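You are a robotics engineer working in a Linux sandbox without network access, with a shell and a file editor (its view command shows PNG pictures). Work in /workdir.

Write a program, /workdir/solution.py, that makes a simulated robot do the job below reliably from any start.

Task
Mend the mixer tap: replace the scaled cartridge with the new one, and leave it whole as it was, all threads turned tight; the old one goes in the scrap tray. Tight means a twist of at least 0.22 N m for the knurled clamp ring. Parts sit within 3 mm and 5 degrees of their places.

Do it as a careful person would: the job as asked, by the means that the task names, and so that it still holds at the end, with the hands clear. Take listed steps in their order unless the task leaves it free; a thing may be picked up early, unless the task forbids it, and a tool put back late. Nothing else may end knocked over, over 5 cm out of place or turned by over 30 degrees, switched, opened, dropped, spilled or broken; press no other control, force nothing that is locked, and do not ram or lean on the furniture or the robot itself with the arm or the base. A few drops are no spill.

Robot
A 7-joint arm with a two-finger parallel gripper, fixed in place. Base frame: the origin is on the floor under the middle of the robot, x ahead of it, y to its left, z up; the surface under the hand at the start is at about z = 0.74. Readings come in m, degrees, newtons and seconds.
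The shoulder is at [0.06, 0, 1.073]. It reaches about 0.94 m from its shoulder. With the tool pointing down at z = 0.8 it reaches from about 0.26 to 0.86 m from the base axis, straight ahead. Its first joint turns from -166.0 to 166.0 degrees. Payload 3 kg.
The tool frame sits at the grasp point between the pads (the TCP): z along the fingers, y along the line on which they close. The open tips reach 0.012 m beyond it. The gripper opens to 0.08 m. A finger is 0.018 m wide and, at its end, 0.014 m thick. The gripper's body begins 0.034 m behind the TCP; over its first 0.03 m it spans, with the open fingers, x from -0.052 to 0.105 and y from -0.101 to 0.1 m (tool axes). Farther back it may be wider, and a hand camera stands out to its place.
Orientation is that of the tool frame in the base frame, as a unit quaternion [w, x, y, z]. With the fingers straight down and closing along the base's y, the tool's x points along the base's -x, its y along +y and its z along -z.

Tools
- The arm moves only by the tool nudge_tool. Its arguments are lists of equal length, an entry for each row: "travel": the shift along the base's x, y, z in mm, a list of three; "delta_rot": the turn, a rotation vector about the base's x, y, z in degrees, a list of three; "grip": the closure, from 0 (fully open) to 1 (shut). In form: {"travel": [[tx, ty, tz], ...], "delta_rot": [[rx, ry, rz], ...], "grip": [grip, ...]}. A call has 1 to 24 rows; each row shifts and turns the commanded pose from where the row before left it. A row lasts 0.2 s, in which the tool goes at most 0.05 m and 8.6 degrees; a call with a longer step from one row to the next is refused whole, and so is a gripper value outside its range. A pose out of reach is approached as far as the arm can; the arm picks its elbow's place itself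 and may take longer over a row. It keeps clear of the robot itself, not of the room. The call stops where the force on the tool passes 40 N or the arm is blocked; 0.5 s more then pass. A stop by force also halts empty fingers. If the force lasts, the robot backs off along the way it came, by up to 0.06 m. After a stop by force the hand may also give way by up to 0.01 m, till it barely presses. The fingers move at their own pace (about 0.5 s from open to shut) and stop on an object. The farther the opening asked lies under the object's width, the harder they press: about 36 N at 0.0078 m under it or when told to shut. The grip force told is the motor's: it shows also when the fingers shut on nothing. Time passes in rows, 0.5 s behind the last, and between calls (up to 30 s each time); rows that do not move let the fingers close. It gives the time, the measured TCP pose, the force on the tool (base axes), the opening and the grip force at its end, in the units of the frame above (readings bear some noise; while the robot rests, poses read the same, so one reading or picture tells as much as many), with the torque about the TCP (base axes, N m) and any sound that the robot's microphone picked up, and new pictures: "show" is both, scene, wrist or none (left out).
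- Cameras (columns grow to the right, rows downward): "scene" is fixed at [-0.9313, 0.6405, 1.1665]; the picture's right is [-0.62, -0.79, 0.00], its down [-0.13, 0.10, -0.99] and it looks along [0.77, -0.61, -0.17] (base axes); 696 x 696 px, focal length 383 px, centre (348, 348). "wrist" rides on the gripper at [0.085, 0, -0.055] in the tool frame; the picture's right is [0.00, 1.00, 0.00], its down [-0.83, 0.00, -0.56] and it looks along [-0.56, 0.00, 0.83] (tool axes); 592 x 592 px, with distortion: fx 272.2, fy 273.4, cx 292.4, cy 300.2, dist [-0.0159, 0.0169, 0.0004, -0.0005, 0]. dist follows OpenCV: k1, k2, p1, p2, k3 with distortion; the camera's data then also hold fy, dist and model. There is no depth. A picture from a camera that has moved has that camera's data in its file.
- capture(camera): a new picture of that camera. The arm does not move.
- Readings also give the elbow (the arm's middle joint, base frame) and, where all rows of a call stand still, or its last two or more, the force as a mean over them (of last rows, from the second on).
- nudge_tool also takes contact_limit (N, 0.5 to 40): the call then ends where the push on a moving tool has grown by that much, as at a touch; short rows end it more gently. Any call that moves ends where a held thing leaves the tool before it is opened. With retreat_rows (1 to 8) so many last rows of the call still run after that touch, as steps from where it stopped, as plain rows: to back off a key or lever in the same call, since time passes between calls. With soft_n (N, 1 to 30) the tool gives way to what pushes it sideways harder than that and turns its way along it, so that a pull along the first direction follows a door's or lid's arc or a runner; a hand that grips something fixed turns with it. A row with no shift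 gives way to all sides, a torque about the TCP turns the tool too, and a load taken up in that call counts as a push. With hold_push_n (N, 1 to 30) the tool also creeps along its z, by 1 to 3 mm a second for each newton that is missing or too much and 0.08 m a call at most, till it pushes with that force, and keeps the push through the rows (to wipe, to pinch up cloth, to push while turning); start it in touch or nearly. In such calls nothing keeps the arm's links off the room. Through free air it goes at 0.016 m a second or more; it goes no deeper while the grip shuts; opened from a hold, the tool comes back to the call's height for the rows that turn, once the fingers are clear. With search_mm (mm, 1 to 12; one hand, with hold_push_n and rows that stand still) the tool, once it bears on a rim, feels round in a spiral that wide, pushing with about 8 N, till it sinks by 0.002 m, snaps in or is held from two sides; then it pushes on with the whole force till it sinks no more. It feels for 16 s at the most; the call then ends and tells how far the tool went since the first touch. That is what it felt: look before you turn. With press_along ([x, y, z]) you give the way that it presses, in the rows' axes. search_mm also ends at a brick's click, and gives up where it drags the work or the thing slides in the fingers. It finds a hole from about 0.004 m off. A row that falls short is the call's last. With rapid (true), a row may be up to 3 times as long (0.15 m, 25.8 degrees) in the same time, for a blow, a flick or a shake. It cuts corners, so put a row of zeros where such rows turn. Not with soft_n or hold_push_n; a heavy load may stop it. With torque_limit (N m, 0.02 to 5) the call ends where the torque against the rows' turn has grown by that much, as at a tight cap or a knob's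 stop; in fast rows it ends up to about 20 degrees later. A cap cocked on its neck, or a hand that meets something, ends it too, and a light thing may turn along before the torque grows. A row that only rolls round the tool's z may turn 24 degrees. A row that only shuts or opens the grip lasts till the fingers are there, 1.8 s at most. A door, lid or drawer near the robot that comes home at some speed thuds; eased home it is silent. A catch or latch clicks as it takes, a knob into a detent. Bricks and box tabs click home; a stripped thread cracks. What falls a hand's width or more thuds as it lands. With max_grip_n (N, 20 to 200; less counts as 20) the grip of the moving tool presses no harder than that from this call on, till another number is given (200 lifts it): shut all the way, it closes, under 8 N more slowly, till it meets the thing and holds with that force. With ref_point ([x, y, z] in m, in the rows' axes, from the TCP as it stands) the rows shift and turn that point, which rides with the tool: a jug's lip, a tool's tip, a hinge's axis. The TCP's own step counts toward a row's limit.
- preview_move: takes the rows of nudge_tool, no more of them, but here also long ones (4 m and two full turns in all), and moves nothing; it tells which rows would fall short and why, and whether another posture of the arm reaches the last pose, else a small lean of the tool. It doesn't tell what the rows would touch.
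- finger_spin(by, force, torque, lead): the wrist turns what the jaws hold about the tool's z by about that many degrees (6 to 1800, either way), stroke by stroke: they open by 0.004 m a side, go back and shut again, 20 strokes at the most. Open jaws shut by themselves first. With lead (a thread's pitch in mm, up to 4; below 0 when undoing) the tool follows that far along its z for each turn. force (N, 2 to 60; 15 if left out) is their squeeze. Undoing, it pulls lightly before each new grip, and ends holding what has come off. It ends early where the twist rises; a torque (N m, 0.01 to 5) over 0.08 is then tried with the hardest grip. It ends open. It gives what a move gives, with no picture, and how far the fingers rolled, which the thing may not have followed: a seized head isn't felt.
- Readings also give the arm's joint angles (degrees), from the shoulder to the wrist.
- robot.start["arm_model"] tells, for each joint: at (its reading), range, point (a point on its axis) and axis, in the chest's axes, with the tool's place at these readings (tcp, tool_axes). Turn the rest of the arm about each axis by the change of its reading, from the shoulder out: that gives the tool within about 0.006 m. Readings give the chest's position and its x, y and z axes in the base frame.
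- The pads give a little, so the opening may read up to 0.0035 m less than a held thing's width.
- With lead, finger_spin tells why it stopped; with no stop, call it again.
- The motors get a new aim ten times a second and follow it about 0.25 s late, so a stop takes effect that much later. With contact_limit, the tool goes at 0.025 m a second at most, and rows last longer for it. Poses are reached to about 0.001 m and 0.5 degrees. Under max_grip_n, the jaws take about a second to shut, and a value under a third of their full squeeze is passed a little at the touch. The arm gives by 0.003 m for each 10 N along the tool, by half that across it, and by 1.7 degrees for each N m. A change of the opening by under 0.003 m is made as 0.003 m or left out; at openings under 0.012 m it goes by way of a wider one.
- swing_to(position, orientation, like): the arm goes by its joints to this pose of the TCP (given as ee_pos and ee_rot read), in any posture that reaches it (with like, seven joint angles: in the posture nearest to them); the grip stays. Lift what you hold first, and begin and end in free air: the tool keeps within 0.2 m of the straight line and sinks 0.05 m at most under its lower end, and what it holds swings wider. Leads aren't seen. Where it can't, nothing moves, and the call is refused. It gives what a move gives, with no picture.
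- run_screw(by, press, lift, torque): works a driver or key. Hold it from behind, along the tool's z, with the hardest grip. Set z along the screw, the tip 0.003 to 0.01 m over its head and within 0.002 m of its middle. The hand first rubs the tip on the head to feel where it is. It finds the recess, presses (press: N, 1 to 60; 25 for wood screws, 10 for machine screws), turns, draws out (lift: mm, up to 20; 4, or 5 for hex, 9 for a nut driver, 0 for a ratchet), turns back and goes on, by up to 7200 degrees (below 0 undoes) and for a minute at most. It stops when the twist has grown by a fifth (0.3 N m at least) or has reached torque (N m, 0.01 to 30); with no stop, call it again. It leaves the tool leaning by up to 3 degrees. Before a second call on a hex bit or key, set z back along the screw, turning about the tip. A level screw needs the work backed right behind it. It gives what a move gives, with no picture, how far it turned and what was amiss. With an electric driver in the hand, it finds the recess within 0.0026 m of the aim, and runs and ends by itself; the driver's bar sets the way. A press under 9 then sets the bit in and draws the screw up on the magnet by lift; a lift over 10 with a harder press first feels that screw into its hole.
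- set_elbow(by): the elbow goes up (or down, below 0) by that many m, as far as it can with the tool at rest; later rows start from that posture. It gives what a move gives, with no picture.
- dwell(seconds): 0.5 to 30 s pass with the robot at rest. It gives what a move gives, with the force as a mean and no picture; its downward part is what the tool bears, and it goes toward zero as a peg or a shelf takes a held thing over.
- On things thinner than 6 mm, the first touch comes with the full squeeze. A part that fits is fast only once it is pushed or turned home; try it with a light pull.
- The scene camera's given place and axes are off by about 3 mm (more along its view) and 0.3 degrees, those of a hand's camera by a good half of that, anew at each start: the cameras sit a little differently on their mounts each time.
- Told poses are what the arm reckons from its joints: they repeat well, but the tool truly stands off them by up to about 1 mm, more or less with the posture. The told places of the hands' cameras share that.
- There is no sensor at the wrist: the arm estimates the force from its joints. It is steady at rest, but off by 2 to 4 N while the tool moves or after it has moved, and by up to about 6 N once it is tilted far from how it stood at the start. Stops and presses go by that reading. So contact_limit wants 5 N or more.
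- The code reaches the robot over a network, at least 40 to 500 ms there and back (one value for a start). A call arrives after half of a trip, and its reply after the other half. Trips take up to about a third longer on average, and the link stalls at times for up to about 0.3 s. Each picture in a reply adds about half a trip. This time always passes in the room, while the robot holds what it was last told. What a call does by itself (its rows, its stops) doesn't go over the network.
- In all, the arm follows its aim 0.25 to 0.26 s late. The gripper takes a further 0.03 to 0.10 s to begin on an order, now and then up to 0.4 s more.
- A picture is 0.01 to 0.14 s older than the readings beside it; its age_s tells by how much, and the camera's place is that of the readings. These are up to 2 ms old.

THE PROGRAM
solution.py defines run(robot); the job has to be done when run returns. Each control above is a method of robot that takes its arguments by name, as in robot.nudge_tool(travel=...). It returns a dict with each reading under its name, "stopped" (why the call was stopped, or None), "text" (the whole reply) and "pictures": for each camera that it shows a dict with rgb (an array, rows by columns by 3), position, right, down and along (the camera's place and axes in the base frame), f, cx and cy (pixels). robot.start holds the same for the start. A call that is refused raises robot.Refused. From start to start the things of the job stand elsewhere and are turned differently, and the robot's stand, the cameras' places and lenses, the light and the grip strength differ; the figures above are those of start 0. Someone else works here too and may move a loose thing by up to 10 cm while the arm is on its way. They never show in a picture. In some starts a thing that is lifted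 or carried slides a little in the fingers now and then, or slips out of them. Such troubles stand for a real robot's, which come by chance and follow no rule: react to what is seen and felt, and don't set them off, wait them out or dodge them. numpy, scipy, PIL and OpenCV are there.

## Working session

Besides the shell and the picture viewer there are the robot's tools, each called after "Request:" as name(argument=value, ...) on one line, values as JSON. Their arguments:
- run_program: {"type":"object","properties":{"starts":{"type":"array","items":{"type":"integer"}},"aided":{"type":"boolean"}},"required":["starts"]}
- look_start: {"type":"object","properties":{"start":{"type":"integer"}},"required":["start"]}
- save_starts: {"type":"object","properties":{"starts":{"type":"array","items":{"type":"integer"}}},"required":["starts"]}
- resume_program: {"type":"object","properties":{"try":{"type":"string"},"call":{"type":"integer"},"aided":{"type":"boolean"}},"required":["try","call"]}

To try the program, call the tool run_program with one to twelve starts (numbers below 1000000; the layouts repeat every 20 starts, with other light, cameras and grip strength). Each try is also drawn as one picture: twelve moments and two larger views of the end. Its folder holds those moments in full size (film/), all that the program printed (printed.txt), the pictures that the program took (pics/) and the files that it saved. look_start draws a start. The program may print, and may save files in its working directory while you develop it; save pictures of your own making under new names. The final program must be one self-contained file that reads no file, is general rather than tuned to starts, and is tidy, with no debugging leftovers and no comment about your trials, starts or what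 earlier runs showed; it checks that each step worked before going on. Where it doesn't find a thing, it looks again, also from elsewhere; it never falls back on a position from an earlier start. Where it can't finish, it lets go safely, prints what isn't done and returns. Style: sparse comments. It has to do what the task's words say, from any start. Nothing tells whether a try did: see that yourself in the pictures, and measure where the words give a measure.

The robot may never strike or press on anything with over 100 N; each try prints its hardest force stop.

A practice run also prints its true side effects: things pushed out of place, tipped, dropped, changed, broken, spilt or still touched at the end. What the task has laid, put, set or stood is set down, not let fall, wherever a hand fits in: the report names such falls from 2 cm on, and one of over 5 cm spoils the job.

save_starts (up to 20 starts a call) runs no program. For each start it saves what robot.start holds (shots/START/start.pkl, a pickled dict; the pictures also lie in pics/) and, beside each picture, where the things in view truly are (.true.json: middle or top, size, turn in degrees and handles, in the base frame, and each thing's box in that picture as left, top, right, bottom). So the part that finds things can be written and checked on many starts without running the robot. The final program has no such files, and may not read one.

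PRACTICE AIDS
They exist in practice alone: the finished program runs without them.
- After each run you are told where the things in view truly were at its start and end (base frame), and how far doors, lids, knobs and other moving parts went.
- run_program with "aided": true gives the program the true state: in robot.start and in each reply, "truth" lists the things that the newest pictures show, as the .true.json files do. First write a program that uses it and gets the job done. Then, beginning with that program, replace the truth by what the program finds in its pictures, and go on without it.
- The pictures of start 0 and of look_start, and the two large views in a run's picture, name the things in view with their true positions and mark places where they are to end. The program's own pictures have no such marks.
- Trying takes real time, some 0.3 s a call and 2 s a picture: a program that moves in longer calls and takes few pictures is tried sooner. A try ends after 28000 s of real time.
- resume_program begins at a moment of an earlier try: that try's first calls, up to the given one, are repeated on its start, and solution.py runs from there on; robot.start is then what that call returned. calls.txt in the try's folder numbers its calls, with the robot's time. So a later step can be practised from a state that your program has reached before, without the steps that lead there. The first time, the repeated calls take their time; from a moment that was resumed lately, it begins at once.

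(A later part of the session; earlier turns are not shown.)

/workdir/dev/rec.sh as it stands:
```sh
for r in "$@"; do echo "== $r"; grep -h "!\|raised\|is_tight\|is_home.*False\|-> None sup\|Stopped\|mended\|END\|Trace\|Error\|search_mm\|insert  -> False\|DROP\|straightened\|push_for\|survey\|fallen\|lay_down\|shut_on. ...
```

```bash
cd /workdir; sh dev/rec.sh 023_start2{2,3,4,5,6} | cut -c1-210
```

```text
== 023_start22
 198.1   ! None thud  [340.0 387.7 926.9 y185.3 -0.7 8.7] [0.6, 1.2, -0.9]
 198.1   DROP clamp ring
 198.1  take_off raised Lost() w 0.0799
 209.0  on_tap clamp ring -> None sup 0.43 #30 tap [616.9 355.5 740.5 y45.2 0.0 0.0]
 236.0   survey clamp ring at [-120  130   15] -> [-121  133   10] lean 0 sup 0.80 #36 TRUE [-121  134   10] tilt 0
 436.1   ! stopped in row 19: the torque grew by the amount asked; the commanded  None  [615.7 354.9 862.3 y17.9 0.0 -0.2] [2.0, -0.1, -2.0]
 443.8   is_tight  -> True [0.52, 0.59, 0.25, 0.37, 0.3, 0.04, 0.48, 0.57]
 470.5   ! None thud  [617.5 354.2 926.8 y44.1 -5.1 2.5] [0.0, -0.5, 0.0]
 470.5   DROP shroud
 470.5  pick raised Lost() w 0.0799
 471.4  ! None thud  [617.3 354.2 926.7 y44.0 -4.9 2.5] [-0.1, -0.1, -0.2]
 474.3  on_tap shroud -> None sup 0.29 #71 tap [617.3 354.8 740.5 y43.7 0.0 0.0]
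 492.6   survey shroud at [-194  122   10] -> [-243  119   28] lean 47 sup 0.18 #75 TRUE [-406  166 -731] tilt 180
 525.0   survey shroud at [-275   15   15] -> [-282  -21   15] lean 83 sup 0.32 #81 TRUE [-406  166 -731] tilt 180
 551.8   survey shroud at [  0   0 125] -> [ -2  -3 121] lean 93 sup 0.33 #85 TRUE [-406  166 -731] tilt 180
 579.5   survey shroud at [-275  -15   15] -> [-288  -51   19] lean 103 sup 0.36 #89 TRUE [-406  166 -731] tilt 180
 594.3   straightened [112.2, -62.4, -84.9, 138.2, -67.4, 73.0, -134.5] -> [22.3, -15.4, 0.5, 128.2, 0.0, 67.0, 0.2] 
 597.8   ! None None OUT OF REACH [816.9 244.8 1000.6 y-66.7 0.2 -0.1] [1.0, -0.4, -1.0]
 605.3   ! None None OUT OF REACH [849.5 152.3 936.4 y66.0 0.1 -0.1] [1.5, -0.6, -1.2]
 607.4   ! None None OUT OF REACH [849.6 153.4 936.0 y68.0 0.1 -0.1] [0.5, -0.8, 0.4]
 608.3   survey shroud at [  70 -290   15] -> [  51 -319    6] lean 97 sup 0.50 #93 TRUE [-406  166 -731] tilt 180
 631.6   survey shroud at [-275  -45   15] -> [-291  -35   30] lean 101 sup 0.32 #97 TRUE [-406  166 -731] tilt 180
 642.2    grasp_fallen shroud [883.7 156.7 747.7 y-12.9 -23.2 -94.0] list0 -> None 
 642.2    push_for shroud [883.7 156.7 747.7 y-12.9 -23.2 -94.0] list0 -> None 
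 642.2  retrieve raised OutOfReach('the shroud could not be stood up again') w 0.0799
 642.2 install raised OutOfReach('the shroud could not be stood up again') w 0.0799
Stopped: the shroud could not be stood up again. Not done: fit the shroud; fit the lever.
END t=655 pics=98
== 023_start23
  55.5   ! None thud  [572.4 58.1 927.5 y74.5 -2.4 4.9] [1.3, -1.0, 0.6]
  55.5   DROP lever
  55.5  take_off raised Lost() w 0.0799
  61.5  on_tap lever -> None sup 0.18 #15 tap [651.9 247.7 740.1 y44.8 0.0 0.0]
  83.7   survey lever at [-150  -90   15] -> [-150  -88   12] lean 1 sup 0.71 #21 TRUE [-182  -77   15] tilt 0
 116.5   ! None thud  [536.8 83.6 926.9 y30.6 -0.6 -2.3] [0.6, -1.5, 0.7]
 116.5   DROP shroud
 116.5  take_off raised Lost() w 0.0795
 124.4  on_tap shroud -> None sup 0.32 #25 tap [651.9 247.4 740.1 y44.9 0.0 0.0]
 147.5   survey shroud at [-105  -85   15] -> [-115  -85   22] lean 35 sup 0.61 #31 TRUE [-115  -84   21] tilt 34
 157.1    grasp_fallen shroud [626.4 101.8 753.9 y-0.1 -26.8 22.2] list0 -> ([633.5 108.8 771.9 y71.4 0.4 14.4] 0.0465) 
 166.4    shut_on 0.0465 -> None w 0.0466 gf 37.0 J [8.0, 39.4, 2.3, 106.6, 1.9, 48.0, -62.5] hand [632.4 109.0 771.2 y71.0 0.4 14.3] lean 14 F [-0.6, -0.7, 3.4]
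 170.9    take_fallen shroud [633.5 108.8 771.9 y71.4 0.4 14.4] 0.0465 -> None held [-7.8 -0.2 -18.4 y-74.6 0.1 27.7] #33
 178.6    ! stopped in row 12: the force on the tool changed by as much as was ask None  [414.8 187.1 760.3 y119.5 24.2 13.7] [2.1, -0.7, 2.6]
 178.6    lay_down view -> None J [5.0, 22.9, 17.3, 145.6, 53.1, 26.6, -149.0] hand [414.8 187.1 760.3 y119.5 24.2 13.7] lean 28 F [2.1, -0.7, 2.6] part lean 0 low 0.2
 201.2   survey shroud at [-210  126   10] -> [-209  127    9] lean 1 sup 0.71 #37 TRUE [-208  128    9] tilt 0
 286.8   DROP clamp ring
 286.8  take_off raised Lost() w 0.0799
 374.8   DROP new cartridge
 374.8  pick raised Lost() w 0.0799
 381.4  on_tap new cartridge -> None sup 0.28 #59 tap [649.6 246.2 740.1 y56.0 0.0 0.0]
 397.7   survey new cartridge at [-13 251  38] -> [  7 280  37] lean 44 sup 0.34 #63 TRUE [ 23 309  18] tilt 114
 426.9   survey new cartridge at [ 20 275  15] -> [ 21 308  18] lean 116 sup 0.62 #69 TRUE [ 23 309  18] tilt 114
 438.0    grasp_fallen new cartridge [421.3 409.7 773.7 y7.0 -100.6 -58.7] list0 -> ([411.9 426.8 768.7 y120.6 -53.9 -23.6] 0.0355) 
 448.4    shut_on 0.0355 -> None w 0.0363 gf 37.1 J [-83.8, -61.2, 141.6, 93.7, -9.7, 74.2, -52.4] hand [412.1 426.9 769.0 y120.5 -53.8 -23.6] lean 59 F [2.3, 0.9, 0.8]
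 453.8    take_fallen new cartridge [411.9 426.8 768.7 y120.6 -53.9 -23.6] 0.0355 -> None held [-17.3 1.3 -12.7 y-120.1 0.5 59.3] #71
 464.7    lay_down view -> None J [-77.1, -64.2, 121.5, 136.9, 27.9, 27.8, 91.4] hand [497.5 154.7 773.0 y-65.2 -40.3 -18.6] lean 44 F [1.2, -0.5, 2.1] part lean 15 low 9.5
 477.0   straightened [-55.5, -56.4, 92.4, 140.5, 17.7, 47.2, 85.6] -> [22.4, -15.4, 0.4, 128.2, 0.3, 67.1, -0.2] 
 492.2   survey new cartridge at [-163   70   45] -> [-156   80   34] lean 1 sup 0.72 #75 TRUE [-156   81   34] tilt 0
 539.4   ! stopped in row 4: it sank and bears again, or is held from two sides;  None  [649.9 247.5 862.1 y57.2 1.3 -1.1] [0.9, -1.0, -0.2]
 539.4   press 10 4 search_mm=3 -> None F [0.9, -1.0, -0.2] [1.2 0.1 70.0 y0.1 -0.3 0.1]
 644.0   ! stopped in row 17: the torque grew by the amount asked; the commanded  None  [649.9 246.7 862.1 y13.0 -0.0 0.2] [0.3, -2.1, 1.3]
 650.1   is_tight  -> True [0.13, 0.27, 0.43, 0.56, 0.77, 0.63, 0.48, 0.32]
 708.4   ! None thud  [607.9 83.8 927.1 y57.4 -4.7 -5.8] [1.2, -2.6, 0.5]
 708.4   DROP lever
 708.4  pick raised Lost() w 0.0799
 711.5  on_tap lever -> None sup 0.17 #110 tap [649.9 246.3 740.1 y56.4 0.0 0.0]
 728.1   survey lever at [-162  -58   12] -> [-214 -113   12] lean 1 sup 0.68 #114 TRUE [-228 -145   15] tilt 0
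The tap is mended.
END t=789 pics=123
== 023_start24
  92.9   ! None thud  [505.4 357.4 927.5 y60.3 5.8 10.0] [-1.5, 0.3, -0.7]
  92.9   DROP shroud
  92.9  take_off raised Lost() w 0.0795
 100.9  on_tap shroud -> None sup 0.31 #20 tap [336.9 536.4 740.4 y90.0 0.0 0.0]
 126.6   survey shroud at [-150 -170   15] -> [-164 -171    9] lean 179 sup 0.64 #26 TRUE [-164 -170    9] tilt 180
 136.4    grasp_fallen shroud [508.1 372.3 758.8 y-65.5 -63.9 167.3] list0 -> ([508.1 372.3 757.8 y92.5 33.3 0.6] 0.0465) 
 147.8    shut_on 0.0465 -> None w 0.0472 gf 31.3 J [40.3, 36.6, -1.7, 118.8, 84.6, 26.6, -132.1] hand [507.8 372.2 758.5 y92.5 33.1 0.6] lean 33 F [-1.5, -0.3, -1.8]
 153.1    take_fallen shroud [508.1 372.3 757.8 y92.5 33.3 0.6] 0.0465 -> None held [0.7 -0.8 1.1 y-17.7 -3.7 -148.2] #28
 160.9    ! stopped in row 6: the force on the tool passed its limit at 40 N (the  None  [312.2 326.7 801.8 y151.7 -27.3 -51.1] [-0.4, -1.4, 2.1]
 160.9    lay_down raised Failure('something is in the way of the hand') w 0.0472
 160.9   turn_over raised Failure('something is in the way of the hand') w 0.0472
 160.9  retrieve raised Failure('something is in the way of the hand') w 0.0472
 160.9 remove raised Failure('something is in the way of the hand') w 0.0472
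Stopped: something is in the way of the hand. Not done: remove the shroud; remove the clamp ring; remove the old cartridge; fit the new cartridge; fit the clamp ring; fit the shroud; fit the lever.
END t=184 pics=30
== 023_start25
  54.4   DROP lever
  54.4  take_off raised Lost() w 0.0799
  60.7  on_tap lever -> None sup 0.24 #15 tap [212.6 -616.4 740.1 y315.0 0.0 0.0]
  82.8   survey lever at [-60   5  95] -> [-59   4  78] lean 120 sup 0.33 #21 TRUE [-37  -1 118] tilt 66
 114.9   survey lever at [  0   0 125] -> [-21  -2 148] lean 65 sup 0.60 #25 TRUE [-37  -1 118] tilt 66
 132.3    grasp_fallen lever [204.4 -610.8 882.7 y314.3 -46.5 -45.5] list0 -> ([192.1 -598.3 895.7 y314.3 -2.2 -2.2] 0.0430) 
 145.7    take_fallen lever [192.1 -598.3 895.7 y314.3 -2.2 -2.2] 0.0430 -> None held [16.8 0.4 -13.0 y360.9 2.4 -62.1] #27
 156.6    ! stopped in row 11: the force on the tool changed by as much as was ask None  [135.0 -396.9 763.5 y-164.7 15.4 -56.1] [2.1, -1.7, 0.3]
 156.6    lay_down view -> None J [-122.1, 34.7, 23.0, 134.7, 48.5, 54.9, 21.4] hand [135.0 -396.9 763.5 y-164.7 15.4 -56.1] lean 58 F [2.1, -1.7, 0.3] part lean 4 low 1.0
 177.8   survey lever at [-209  103   14] -> [-210  101   12] lean 1 sup 0.72 #31 TRUE [-191  132   15] tilt 0
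 211.1   ! None thud  [158.9 -420.7 926.9 y-66.8 5.5 -6.8] [-0.5, 0.0, -0.2]
 211.1   DROP shroud
 211.1  take_off raised Lost() w 0.0797
 217.8  on_tap shroud -> None sup 0.28 #35 tap [212.4 -616.5 740.1 y315.2 0.0 0.0]
 240.7   survey shroud at [-110   55   15] -> [-115   44    9] lean 180 sup 0.64 #41 TRUE [-116   45    9] tilt 180
 250.4    grasp_fallen shroud [161.6 -504.0 758.3 y-174.2 -123.8 -130.5] list0 -> ([163.7 -502.2 761.5 y222.3 -22.1 24.5] 0.0465) 
 262.7    shut_on 0.0465 -> None w 0.0467 gf 34.1 J [-22.1, 45.2, -48.0, 137.7, -21.3, 1.9, 100.6] hand [164.5 -501.3 760.8 y-137.6 -22.0 24.7] lean 33 F [0.7, 1.6, -1.3]
 267.6    take_fallen shroud [163.7 -502.2 761.5 y222.3 -22.1 24.5] 0.0465 -> None held [1.9 0.1 -4.3 y134.3 -1.1 -146.9] #43
 277.2    ! stopped in row 8: the force on the tool changed by as much as was aske None  [-94.0 -628.3 779.1 y-21.3 6.4 57.5] [-0.9, 3.4, 1.6]
 277.2    lay_down view -> None J [-57.5, 60.6, -40.4, 96.8, -29.7, 48.4, -40.0] hand [-94.0 -628.3 779.1 y-21.3 6.4 57.5] lean 58 F [-0.9, 3.4, 1.6] part lean 90 low 11.4
 301.0   survey shroud at [-219 -231   35] -> [-246 -245    9] lean 179 sup 0.62 #47 TRUE [-245 -245    9] tilt 180
 309.4    grasp_fallen shroud [-134.9 -616.8 758.3 y104.8 109.0 141.6] list0 -> ([-134.9 -616.8 757.3 y315.0 -24.1 -24.4] 0.0465) 
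 320.0    shut_on 0.0465 -> None w 0.0475 gf 33.8 J [-98.3, 45.5, -14.9, 104.0, 75.5, 42.3, -126.3] hand [-134.9 -616.7 757.6 y-44.9 -24.0 -24.6] lean 34 F [3.0, -0.5, -0.2]
 324.9    take_fallen shroud [-134.9 -616.8 757.3 y315.0 -24.1 -24.4] 0.0465 -> None held [0.4 -0.1 0.5 y135.7 0.8 -147.0] #49
 332.8    ! stopped in row 3: the force on the tool changed by as much as was aske None  [-42.2 -576.0 783.3 y-78.9 52.7 20.4] [-2.8, 0.3, 3.3]
 332.8    lay_down view -> None J [-74.3, 71.7, -31.9, 59.0, 4.3, 105.7, -22.5] hand [-42.2 -576.0 783.3 y-78.9 52.7 20.4] lean 57 F [-2.8, 0.3, 3.3] part lean 91 low 19.3
 356.3   survey shroud at [-217 -147   43] -> [-242 -131   17] lean 56 sup 0.37 #53 TRUE [-250 -135    9] tilt 180
 385.4   survey shroud at [-240 -120   15] -> [-250 -136    8] lean 179 sup 0.63 #59 TRUE [-250 -135    9] tilt 180
 393.5    grasp_fallen shroud [-60.8 -535.9 757.7 y25.2 164.2 -72.3] list0 -> ([-62.8 -534.1 760.9 y317.4 -22.9 -24.1] 0.0465) 
 403.2    shut_on 0.0465 -> None w 0.0470 gf 34.3 J [-79.8, 36.9, -26.8, 124.0, 91.1, 42.0, -139.1] hand [-63.0 -533.6 760.3 y-42.6 -23.1 -23.7] lean 33 F [2.5, 0.7, -0.1]
 408.1    take_fallen shroud [-62.8 -534.1 760.9 y317.4 -22.9 -24.1] 0.0465 -> None held [1.3 -0.2 -3.9 y208.6 -1.7 -147.1] #61
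 416.6    ! stopped in row 4: the force on the tool changed by as much as was aske None  [-113.0 -645.4 785.4 y22.9 -7.8 57.0] [-1.1, 2.9, 2.0]
 416.6    lay_down view -> None J [-53.5, 62.8, -48.3, 102.8, -32.7, 30.4, -74.9] hand [-113.0 -645.4 785.4 y22.9 -7.8 57.0] lean 58 F [-1.1, 2.9, 2.0] part lean 90 low 18.3
 442.3   survey shroud at [-217 -260   42] -> [-229 -282   10] lean 175 sup 0.49 #65 TRUE [-228 -281    9] tilt 180
 470.4   survey shroud at [-240 -290   15] -> [-229 -282    8] lean 179 sup 0.64 #71 TRUE [-228 -281    9] tilt 180
 478.4    grasp_fallen shroud [-148.9 -655.0 757.9 y74.6 -178.9 -3.0] list0 -> ([-150.9 -653.2 761.2 y317.1 -21.4 -24.2] 0.0465) 
 489.1    shut_on 0.0465 -> None w 0.0470 gf 34.5 J [-107.1, 49.1, -5.7, 94.9, 59.8, 40.5, -116.1] hand [-150.5 -652.9 760.1 y-42.9 -21.2 -24.2] lean 32 F [2.2, 0.5, 0.1]
 493.9    take_fallen shroud [-150.9 -653.2 761.2 y317.1 -21.4 -24.2] 0.0465 -> None held [1.0 -0.5 -3.2 y210.4 0.4 -147.1] #73
 501.1    ! stopped in row 6: the force on the tool passed its limit at 58 N (the  None  [82.9 -451.1 815.3 y21.0 -9.1 55.5] [-1.0, 6.0, 1.5]
 501.1    lay_down raised Failure('something is in the way of the hand') w 0.0467
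 501.1   turn_over raised Failure('something is in the way of the hand') w 0.0467
 501.1  retrieve raised Failure('something is in the way of the hand') w 0.0467
 501.1 remove raised Failure('something is in the way of the hand') w 0.0467
Stopped: something is in the way of the hand. Not done: remove the shroud; remove the clamp ring; remove the old cartridge; fit the new cartridge; fit the clamp ring; fit the shroud; fit the lever.
END t=521 pics=75
== 023_start26
  71.0   ! None thud  [706.0 -140.0 926.3 y40.5 0.0 -1.4] [-0.8, 0.5, -0.4]
  71.0   DROP lever
  71.0  take_off raised Lost() w 0.0799
  79.5  on_tap lever -> None sup 0.23 #15 tap [685.8 143.5 740.4 y44.7 0.0 0.0]
 107.6   survey lever at [-105  -75   15] -> [-92 -73  12] lean 0 sup 0.71 #21 TRUE [-126  -69   15] tilt 0
 129.0    grasp_fallen lever [671.9 26.6 740.6 y35.6 0.1 0.3] list0 -> ([672.0 26.6 759.6 y80.5 22.8 -3.5] 0.0430) 
 140.7    shut_on 0.0430 -> None w 0.0432 gf 43.9 J [-16.9, 41.8, 16.7, 111.5, 24.8, 28.8, -106.8] hand [671.7 25.6 759.4 y80.6 22.5 -3.2] lean 23 F [-1.2, -0.5, 0.0]
 146.6    take_fallen lever [672.0 26.6 759.6 y80.5 22.8 -3.5] 0.0430 -> None held [-6.6 0.6 -18.0 y-45.0 -0.5 21.9] #23
 156.4    ! stopped in row 12: the force on the tool changed by as much as was ask None  [624.5 -93.9 759.6 y29.9 11.2 -19.3] [0.2, -0.9, 0.6]
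 156.4    lay_down view -> None J [-28.8, 37.3, 21.7, 125.9, 44.2, 3.1, -86.9] hand [624.5 -93.9 759.6 y29.9 11.2 -19.3] lean 22 F [0.2, -0.9, 0.6] part lean 1 low 0.4
 182.3   survey lever at [-210 -125   12] -> [-212 -124   12] lean 0 sup 0.70 #27 TRUE [-233  -98   15] tilt 0
 331.7   ! None thud  [673.5 -113.8 926.8 y164.0 -6.1 -10.3] [0.4, 0.4, -0.4]
 331.7   DROP clamp ring
 331.7  take_off raised Lost() w 0.0799
 343.1  on_tap clamp ring -> None sup 0.41 #41 tap [686.1 143.8 740.4 y44.8 0.0 0.0]
 372.6   survey clamp ring at [-100 -110   15] -> [ -99 -122   10] lean 0 sup 0.79 #47 TRUE [ -98 -123   10] tilt 0
 382.0    grasp_fallen clamp ring [701.6 -12.0 740.8 y97.2 0.1 0.2] list0 -> ([701.0 -11.2 756.7 y127.2 -9.5 -7.0] 0.0410) 
 394.7    shut_on 0.0410 -> None w 0.0413 gf 44.7 J [-27.1, 47.8, 27.6, 105.1, -55.9, 34.5, -88.3] hand [701.0 -10.9 756.6 y127.2 -9.2 -7.2] lean 12 F [-0.6, 0.1, 1.8]
 400.6    take_fallen clamp ring [701.0 -11.2 756.7 y127.2 -9.5 -7.0] 0.0410 -> None held [1.5 0.3 -15.9 y-29.9 1.1 -13.5] #49
 409.7    ! stopped in row 11: the force on the tool changed by as much as was ask None  [536.8 -4.2 756.8 y75.2 -13.3 3.4] [-1.3, -1.0, 1.3]
 409.7    lay_down view -> None J [-28.0, 31.5, 26.1, 132.4, -54.5, 33.7, -30.4] hand [536.8 -4.2 756.8 y75.2 -13.3 3.4] lean 14 F [-1.3, -1.0, 1.3] part lean 1 low 1.0
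 436.3   survey clamp ring at [-212   -1   10] -> [-213    0   10] lean 0 sup 0.81 #53 TRUE [-213   -1   10] tilt 0
 502.2   ! None thud  [686.5 143.8 927.2 y188.8 2.9 10.2] [0.3, -0.3, 0.4]
 502.2   DROP new cartridge
 502.2  pick raised Lost() w 0.0799
 510.4  on_tap new cartridge -> None sup 0.28 #62 tap [685.9 143.4 740.4 y44.8 0.0 0.0]
 530.9   survey new cartridge at [-105  275   38] -> [-127  268   23] lean 91 sup 0.65 #66 TRUE [-126  269   24] tilt 87
 543.1    grasp_fallen new cartridge [440.4 249.6 764.3 y-1.1 14.1 -90.3] list0 -> ([392.5 243.8 767.7 y11.0 -17.2 -17.5] 0.0240) 
 553.6    ! stopped in row 10: the force on the tool changed by as much as was ask None  [392.5 245.3 772.6 y11.3 -16.5 -17.3] [-1.4, -1.4, 2.6]
 553.6    take_fallen raised Lost() w 0.0355
 577.6   survey new cartridge at [-127  268   23] -> [-126  269   23] lean 90 sup 0.65 #71 TRUE [-126  268   24] tilt 87
 590.0    grasp_fallen new cartridge [440.6 250.3 763.9 y-1.5 13.5 -89.4] list1 -> ([394.1 243.3 763.5 y9.1 -2.8 -14.0] 0.0240) 
 601.2    shut_on 0.0240 -> None w 0.0238 gf 43.8 J [57.8, 24.1, -27.4, 148.5, -65.1, -1.4, 89.4] hand [394.8 244.1 766.0 y9.2 -2.4 -13.9] lean 14 F [0.2, 1.0, 6.7]
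 607.0    take_fallen new cartridge [394.1 243.3 763.5 y9.1 -2.8 -14.0] 0.0240 -> None held [46.1 0.8 -14.0 y-14.3 0.6 -76.0] #73
 619.3    ! stopped in row 11: the force on the tool changed by as much as was ask None  [360.9 172.2 790.8 y59.6 -57.0 33.2] [0.4, -1.6, 1.1]
 619.3    lay_down view -> None J [55.2, 38.1, -14.6, 120.5, -10.9, 85.8, -14.0] hand [360.9 172.2 790.8 y59.6 -57.0 33.2] lean 66 F [0.4, -1.6, 1.1] part lean 10 low 2.1
 647.7   survey new cartridge at [-211  250   36] -> [-207  249   34] lean 1 sup 0.74 #77 TRUE [-206  248   34] tilt 0
 663.1   straightened [104.6, -44.5, -77.7, 149.7, -54.5, 57.1, -141.2] -> [29.7, -15.5, 0.1, 128.3, 0.0, 67.0, 0.0] 
 722.9   ! stopped in row 4: it sank and bears again, or is held from two sides;  None  [685.8 141.6 863.4 y57.3 1.1 -1.8] [0.5, 0.2, 0.8]
 722.9   press 10 4 search_mm=3 -> None F [0.5, 0.2, 0.8] [1.0 -0.3 70.5 y1.1 0.1 -0.7]
 753.6   ! None thud  [535.1 -9.6 926.5 y49.8 10.0 -6.3] [0.3, 0.0, -2.1]
 753.6   DROP clamp ring
 753.6  pick raised Lost() w 0.0797
 759.5  on_tap clamp ring -> None sup 0.36 #92 tap [685.8 143.5 740.4 y44.8 0.0 0.0]
 780.9   survey clamp ring at [-212    0   10] -> [-203    3   10] lean 0 sup 0.82 #96 TRUE [-203    2   10] tilt 0
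 898.2   ! stopped in row 19: the torque grew by the amount asked; the commanded  None  [684.3 143.6 861.9 y-18.9 -0.0 -0.2] [-0.3, -0.8, 0.3]
 907.3   is_tight  -> True [0.78, 0.61, 0.52, 0.33, 0.12, 0.04, 0.63, 0.64]
 938.9   ! None thud  [685.8 142.1 927.3 y44.3 10.7 -8.7] [0.2, 0.3, -0.8]
 938.9   DROP shroud
 938.9  pick raised Lost() w 0.0797
 943.7  on_tap shroud -> None sup 0.30 #113 tap [685.3 142.9 740.4 y44.4 0.0 0.0]
 965.0   survey shroud at [-189  123    9] -> [-237  124   35] lean 50 sup 0.18 #117 TRUE [-93  90   9] tilt 0
 999.6   survey shroud at [-95  90  15] -> [-93  91   9] lean 1 sup 0.72 #123 TRUE [-93  90   9] tilt 0
1080.2   refit lever [622.4 -93.4 739.5 y351.4 0.0 0.0] -> None sup 0.08 #136
The tap is mended.
END t=1140 pics=145
```

```bash
cd /workdir && sh dev/rec.sh 023_start2{7,8,9} 023_start30 | grep -v "shut_on\|take_fallen [a-z ]* \[" | cut -c1-200
```

```text
== 023_start27
 102.4   DROP shroud
 102.4  take_off raised Lost() w 0.0796
 369.2   ! None thud  [616.9 284.6 927.1 y50.1 5.6 -7.4] [-0.1, 0.0, -0.4]
 369.2   DROP clamp ring
 369.2  pick raised Lost() w 0.0799
 374.0  on_tap clamp ring -> None sup 0.38 #51 tap [617.2 284.6 740.4 y44.9 0.0 0.0]
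 393.7   survey clamp ring at [-209  250   10] -> False sup 0.00 #55 TRUE [-122  141   10] tilt 0
 427.6   survey clamp ring at [-125  130   15] -> [-122  141   10] lean 0 sup 0.82 #61 TRUE [-122  141   10] tilt 0
 441.7   straightened [140.7, -44.7, -97.9, 125.5, -53.0, 61.0, -144.5] -> [36.5, -15.5, 0.9, 128.4, 0.0, 66.9, 0.0] 
 489.6   ! stopped in row 10: the torque grew by the amount asked; the commanded  None  [616.5 284.9 865.3 y117.1 -0.2 0.3] [-0.3, 1.3, -1.2]
 556.9   ! stopped in row 8: the torque grew by the amount asked; the commanded p None  [616.9 284.2 861.0 y129.2 0.1 -0.4] [2.5, 0.0, -0.8]
 565.9   is_tight  -> True [0.53, 0.65, 0.83, 0.59, 0.61, 0.3, 0.1, -0.06]
 644.6   ! None thud  [617.6 284.3 926.6 y15.2 7.5 -3.3] [0.3, -0.3, 1.0]
 644.6   DROP lever
 644.6  pick raised Lost() w 0.0799
 648.7  on_tap lever -> None sup 0.12 #87 tap [617.4 284.8 740.4 y44.8 0.0 0.0]
 667.8   survey lever at [-189  125   12] -> [-164   46   13] lean 172 sup 0.61 #91 TRUE [-179   78   12] tilt 177
 688.5    grasp_fallen lever [468.8 200.4 765.4 y58.2 -163.0 -53.8] list0 -> ([466.3 203.6 765.0 y127.0 -33.4 -29.1] 0.0430) 
 717.2    lay_down view -> None J [63.9, 25.1, -27.6, 144.2, 75.6, 53.5, -164.4] hand [327.1 278.3 767.1 y133.4 28.9 27.7] lean 40 F [2.9, -1.5, 2.7] part lean 90 low 0.4
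 745.7   survey lever at [-210  212   22] -> [-221  211   21] lean 91 sup 0.57 #97 TRUE [-255  200   15] tilt 90
 768.9    grasp_fallen lever [323.0 274.3 761.9 y416.6 -33.2 -84.7] list0 -> ([318.6 276.3 766.7 y698.8 -6.0 -7.3] 0.0430) 
 797.8    lay_down view -> None J [43.3, 40.4, -1.8, 113.5, -12.4, 77.1, -8.3] hand [395.0 239.6 755.7 y58.2 -44.3 27.4] lean 52 F [0.2, 2.0, 1.5] part lean 31 low 0.0
 825.0   survey lever at [-197  124   21] -> [-195  123   12] lean 0 sup 0.74 #103 TRUE [-211   92   15] tilt 0
The tap is mended.
END t=908 pics=114
== 023_start28
  91.6   ! None thud  [629.0 -78.3 927.5 y58.2 11.3 6.9] [-2.3, 0.5, -0.5]
  91.6   DROP shroud
  91.6  take_off raised Lost() w 0.0796
  99.7  on_tap shroud -> None sup 0.31 #20 tap [652.0 178.3 740.4 y45.0 0.0 0.0]
 125.4   survey shroud at [-130 -110   15] -> [-127 -105    9] lean 0 sup 0.70 #26 TRUE [-126 -105    9] tilt 0
 249.4   DROP old cartridge
 249.4  take_off raised Lost() w 0.0801
 254.3  on_tap old cartridge -> None sup 0.29 #38 tap [652.2 178.3 740.4 y45.1 0.0 0.0]
 280.2   survey old cartridge at [  5 -55  15] -> [ -4 -74  34] lean 92 sup 0.59 #44 TRUE [ -5 -74  34] tilt 90
 290.9    grasp_fallen old cartridge [685.8 153.5 775.1 y3.0 81.2 42.9] list0 -> ([710.0 109.2 777.2 y294.2 35.1 27.7] 0.0240) 
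 319.0    ! stopped in row 11: the force on the tool changed by as much as was ask None  [610.5 -76.2 792.8 y60.4 43.3 -25.0] [-1.5, 2.7, -0.3]
 319.0    lay_down view -> None J [-85.5, 70.3, 60.0, 128.4, -23.6, 17.8, -82.2] hand [610.5 -76.2 792.8 y60.4 43.3 -25.0] lean 50 F [-1.5, 2.7, -0.3] part lean 1 low 3.2
 334.5   straightened [-102.8, 59.6, 82.3, 134.1, -16.8, 32.3, -74.9] -> [-10.8, -15.1, 0.1, 127.9, -0.2, 67.5, 0.1] 
 351.2   survey old cartridge at [-206 -148   35] -> [-201 -148   34] lean 1 sup 0.64 #50 TRUE [-201 -149   34] tilt 0
 364.6   refit old cartridge [615.6 -68.8 745.2 y2.8 0.0 0.0] -> None sup 0.51 #52
 374.3   refit old cartridge [615.9 -68.8 743.3 y-8.4 0.0 0.0] -> None sup 0.51 #54
 388.4   refit old cartridge [614.8 -68.5 742.0 y3.4 0.0 0.0] -> None sup 0.50 #57
 398.6   refit old cartridge [615.7 -68.6 745.1 y-9.1 0.0 0.0] -> None sup 0.49 #59
 408.5   refit old cartridge [615.9 -68.9 743.6 y-9.3 0.0 0.0] -> None sup 0.50 #61
 418.7   refit old cartridge [615.8 -68.6 743.6 y-7.8 0.0 0.0] -> None sup 0.51 #63
 418.7  pick raised Failure('the old cartridge could not be picked up') w 0.0801
 418.7 remove raised Failure('the old cartridge could not be picked up') w 0.0801
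Stopped: the old cartridge could not be picked up. Not done: remove the old cartridge; fit the new cartridge; fit the clamp ring; fit the shroud; fit the lever.
END t=423 pics=63
== 023_start29
 175.1   ! None thud, thud, thud  [594.9 88.4 926.2 y162.4 -11.4 9.1] [0.3, 2.9, -0.8]
 175.1   DROP clamp ring
 175.1  take_off raised Lost() w 0.08
 184.0  on_tap clamp ring -> None sup 0.45 #30 tap [757.2 212.3 740.4 y45.0 0.0 0.0]
 207.1   survey clamp ring at [-270   80   15] -> False sup 0.00 #36 
 231.9   survey clamp ring at [  0   0 125] -> False sup 0.00 #40 
 257.1   survey clamp ring at [-15 -15  15] -> False sup 0.00 #44 
 281.2   survey clamp ring at [-270  105   15] -> False sup 0.00 #48 
 294.1   straightened [110.1, -32.6, -96.3, 133.0, -42.8, 51.9, -150.0] -> [12.2, -15.3, 0.2, 128.0, 0.1, 67.3, -0.1] 
 308.9   survey clamp ring at [-85 135  15] -> False sup 0.00 #52 
 308.9  retrieve raised Failure('the clamp ring was not found') w 0.08
 308.9 remove raised Failure('the clamp ring was not found') w 0.08
Stopped: the clamp ring was not found. Not done: remove the clamp ring; remove the old cartridge; fit the new cartridge; fit the clamp ring; fit the shroud; fit the lever.
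END t=316 pics=52
== 023_start30
 250.4   ! None thud  [747.0 -31.7 927.2 y44.9 3.3 -10.7] [0.9, 1.3, 1.2]
 250.4   DROP old cartridge
 250.4  take_off raised Lost() w 0.0797
 255.6  on_tap old cartridge -> None sup 0.21 #37 tap [652.5 179.0 740.4 y45.0 0.0 0.0]
 282.4   survey old cartridge at [  10 -195   15] -> [  19 -201   18] lean 94 sup 0.54 #43 TRUE [  18 -202   17] tilt 90
 292.9    grasp_fallen old cartridge [776.3 38.6 760.4 y0.3 -32.5 87.8] list0 -> ([820.3 54.9 757.4 y20.8 -3.1 -5.8] 0.0240) 
 317.9    ! stopped in row 12: the force on the tool changed by as much as was ask None  [486.0 48.9 757.8 y77.9 7.7 -1.6] [2.3, 0.0, 1.1]
 317.9    lay_down view -> None J [-20.7, 25.4, 20.8, 149.0, -11.1, 5.8, -68.7] hand [486.0 48.9 757.8 y77.9 7.7 -1.6] lean 8 F [2.3, 0.0, 1.1] part lean 91 low 1.0
 343.2   survey old cartridge at [-223   17   18] -> [-218   13   18] lean 92 sup 0.54 #49 TRUE [-218   13   17] tilt 90
 352.7    grasp_fallen old cartridge [481.4 1.6 759.4 y4.7 -89.9 20.8] list0 -> ([485.9 20.2 763.2 y257.5 -24.0 8.2] 0.0355) 
 361.9    ! stopped in row 4: the force on the tool changed by as much as was aske None  [491.0 33.2 791.2 y-102.1 -24.1 8.0] [0.4, 0.0, 0.8]
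 361.9    take_fallen raised Lost() w 0.048
 375.1   straightened [-78.9, -35.9, 93.0, 139.0, 17.2, 54.0, 100.5] -> [6.2, -15.4, 0.3, 128.2, -0.1, 67.1, 0.1] 
 392.3   survey old cartridge at [-218   13   18] -> [-210  -26   11] lean 153 sup 0.35 #54 TRUE [-182  -34   19] tilt 90
 423.6   survey old cartridge at [-205  -25   15] -> [-181  -34   20] lean 92 sup 0.57 #60 TRUE [-182  -34   19] tilt 90
 432.9    grasp_fallen old cartridge [516.9 13.6 762.3 y2.4 -35.0 85.6] list1 -> ([548.3 26.5 760.8 y112.2 1.9 3.4] 0.0680) 
 458.4    lay_down view -> None J [21.8, 57.3, -33.8, 89.4, 6.0, 62.4, -50.2] hand [664.0 -129.1 759.6 y42.2 -21.6 23.8] lean 32 F [-1.1, 0.4, 3.8] part lean 89 low 0.6
 484.1   survey old cartridge at [-209 -227   18] -> [-195 -227   19] lean 94 sup 0.52 #66 TRUE [-198 -227   17] tilt 90
 517.3   survey old cartridge at [-200 -205   15] -> [-195 -226   18] lean 94 sup 0.55 #72 TRUE [-198 -227   17] tilt 90
 527.9    grasp_fallen old cartridge [651.1 -94.6 760.9 y-1.3 67.4 64.9] list0 -> ([674.7 -119.0 758.7 y43.7 7.9 -3.1] 0.0680) 
 553.0    ! stopped in row 12: the force on the tool changed by as much as was ask None  [487.1 48.4 760.1 y75.0 0.0 -0.0] [1.1, -1.6, 1.5]
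 553.0    lay_down view -> None J [8.1, 22.7, -1.1, 147.9, 2.5, 9.4, -70.5] hand [487.1 48.4 760.1 y75.0 0.0 -0.0] lean 0 F [1.1, -1.6, 1.5] part lean 90 low 3.2
 577.7   survey old cartridge at [-209   24   20] -> [-223   16   17] lean 92 sup 0.59 #78 TRUE [-224   15   17] tilt 90
 588.5    grasp_fallen old cartridge [451.0 41.4 759.2 y-3.2 24.5 88.9] list0 -> ([469.5 36.5 763.0 y164.1 4.1 25.0] 0.0355) 
 622.5    ! stopped in row 11: the force on the tool changed by as much as was ask None  [663.0 -128.4 762.6 y-120.5 48.3 -28.5] [1.6, 0.4, 1.7]
 622.5    lay_down view -> None J [-3.8, 48.4, -22.8, 105.7, 90.1, 70.2, 33.0] hand [663.0 -128.4 762.6 y-120.5 48.3 -28.5] lean 56 F [1.6, 0.4, 1.7] part lean 9 low 2.9
 646.9   survey old cartridge at [-202 -222   37] -> [-205 -224   34] lean 0 sup 0.59 #84 TRUE [-205 -225   34] tilt 0
 661.5   refit old cartridge [665.8 -124.9 745.6 y3.9 0.0 0.0] -> None sup 0.51 #86
 670.5   refit old cartridge [665.5 -124.8 746.2 y1.7 0.0 0.0] -> None sup 0.48 #88
 679.7   refit old cartridge [665.5 -124.7 745.9 y2.3 0.0 0.0] -> None sup 0.49 #90
 688.7   refit old cartridge [665.6 -124.7 745.8 y-8.7 0.0 0.0] -> None sup 0.49 #92
 697.7   refit old cartridge [665.9 -124.6 746.1 y3.9 0.0 0.0] -> None sup 0.50 #94
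 706.5   refit old cartridge [665.7 -124.4 744.7 y3.9 0.0 0.0] -> None sup 0.49 #96
 706.5  pick raised Failure('the old cartridge could not be picked up') w 0.0797
 706.5 remove raised Failure('the old cartridge could not be picked up') w 0.0797
Stopped: the old cartridge could not be picked up. Not done: remove the old cartridge; fit the new cartridge; fit the clamp ring; fit the shroud; fit the lever.
END t=710 pics=96
```

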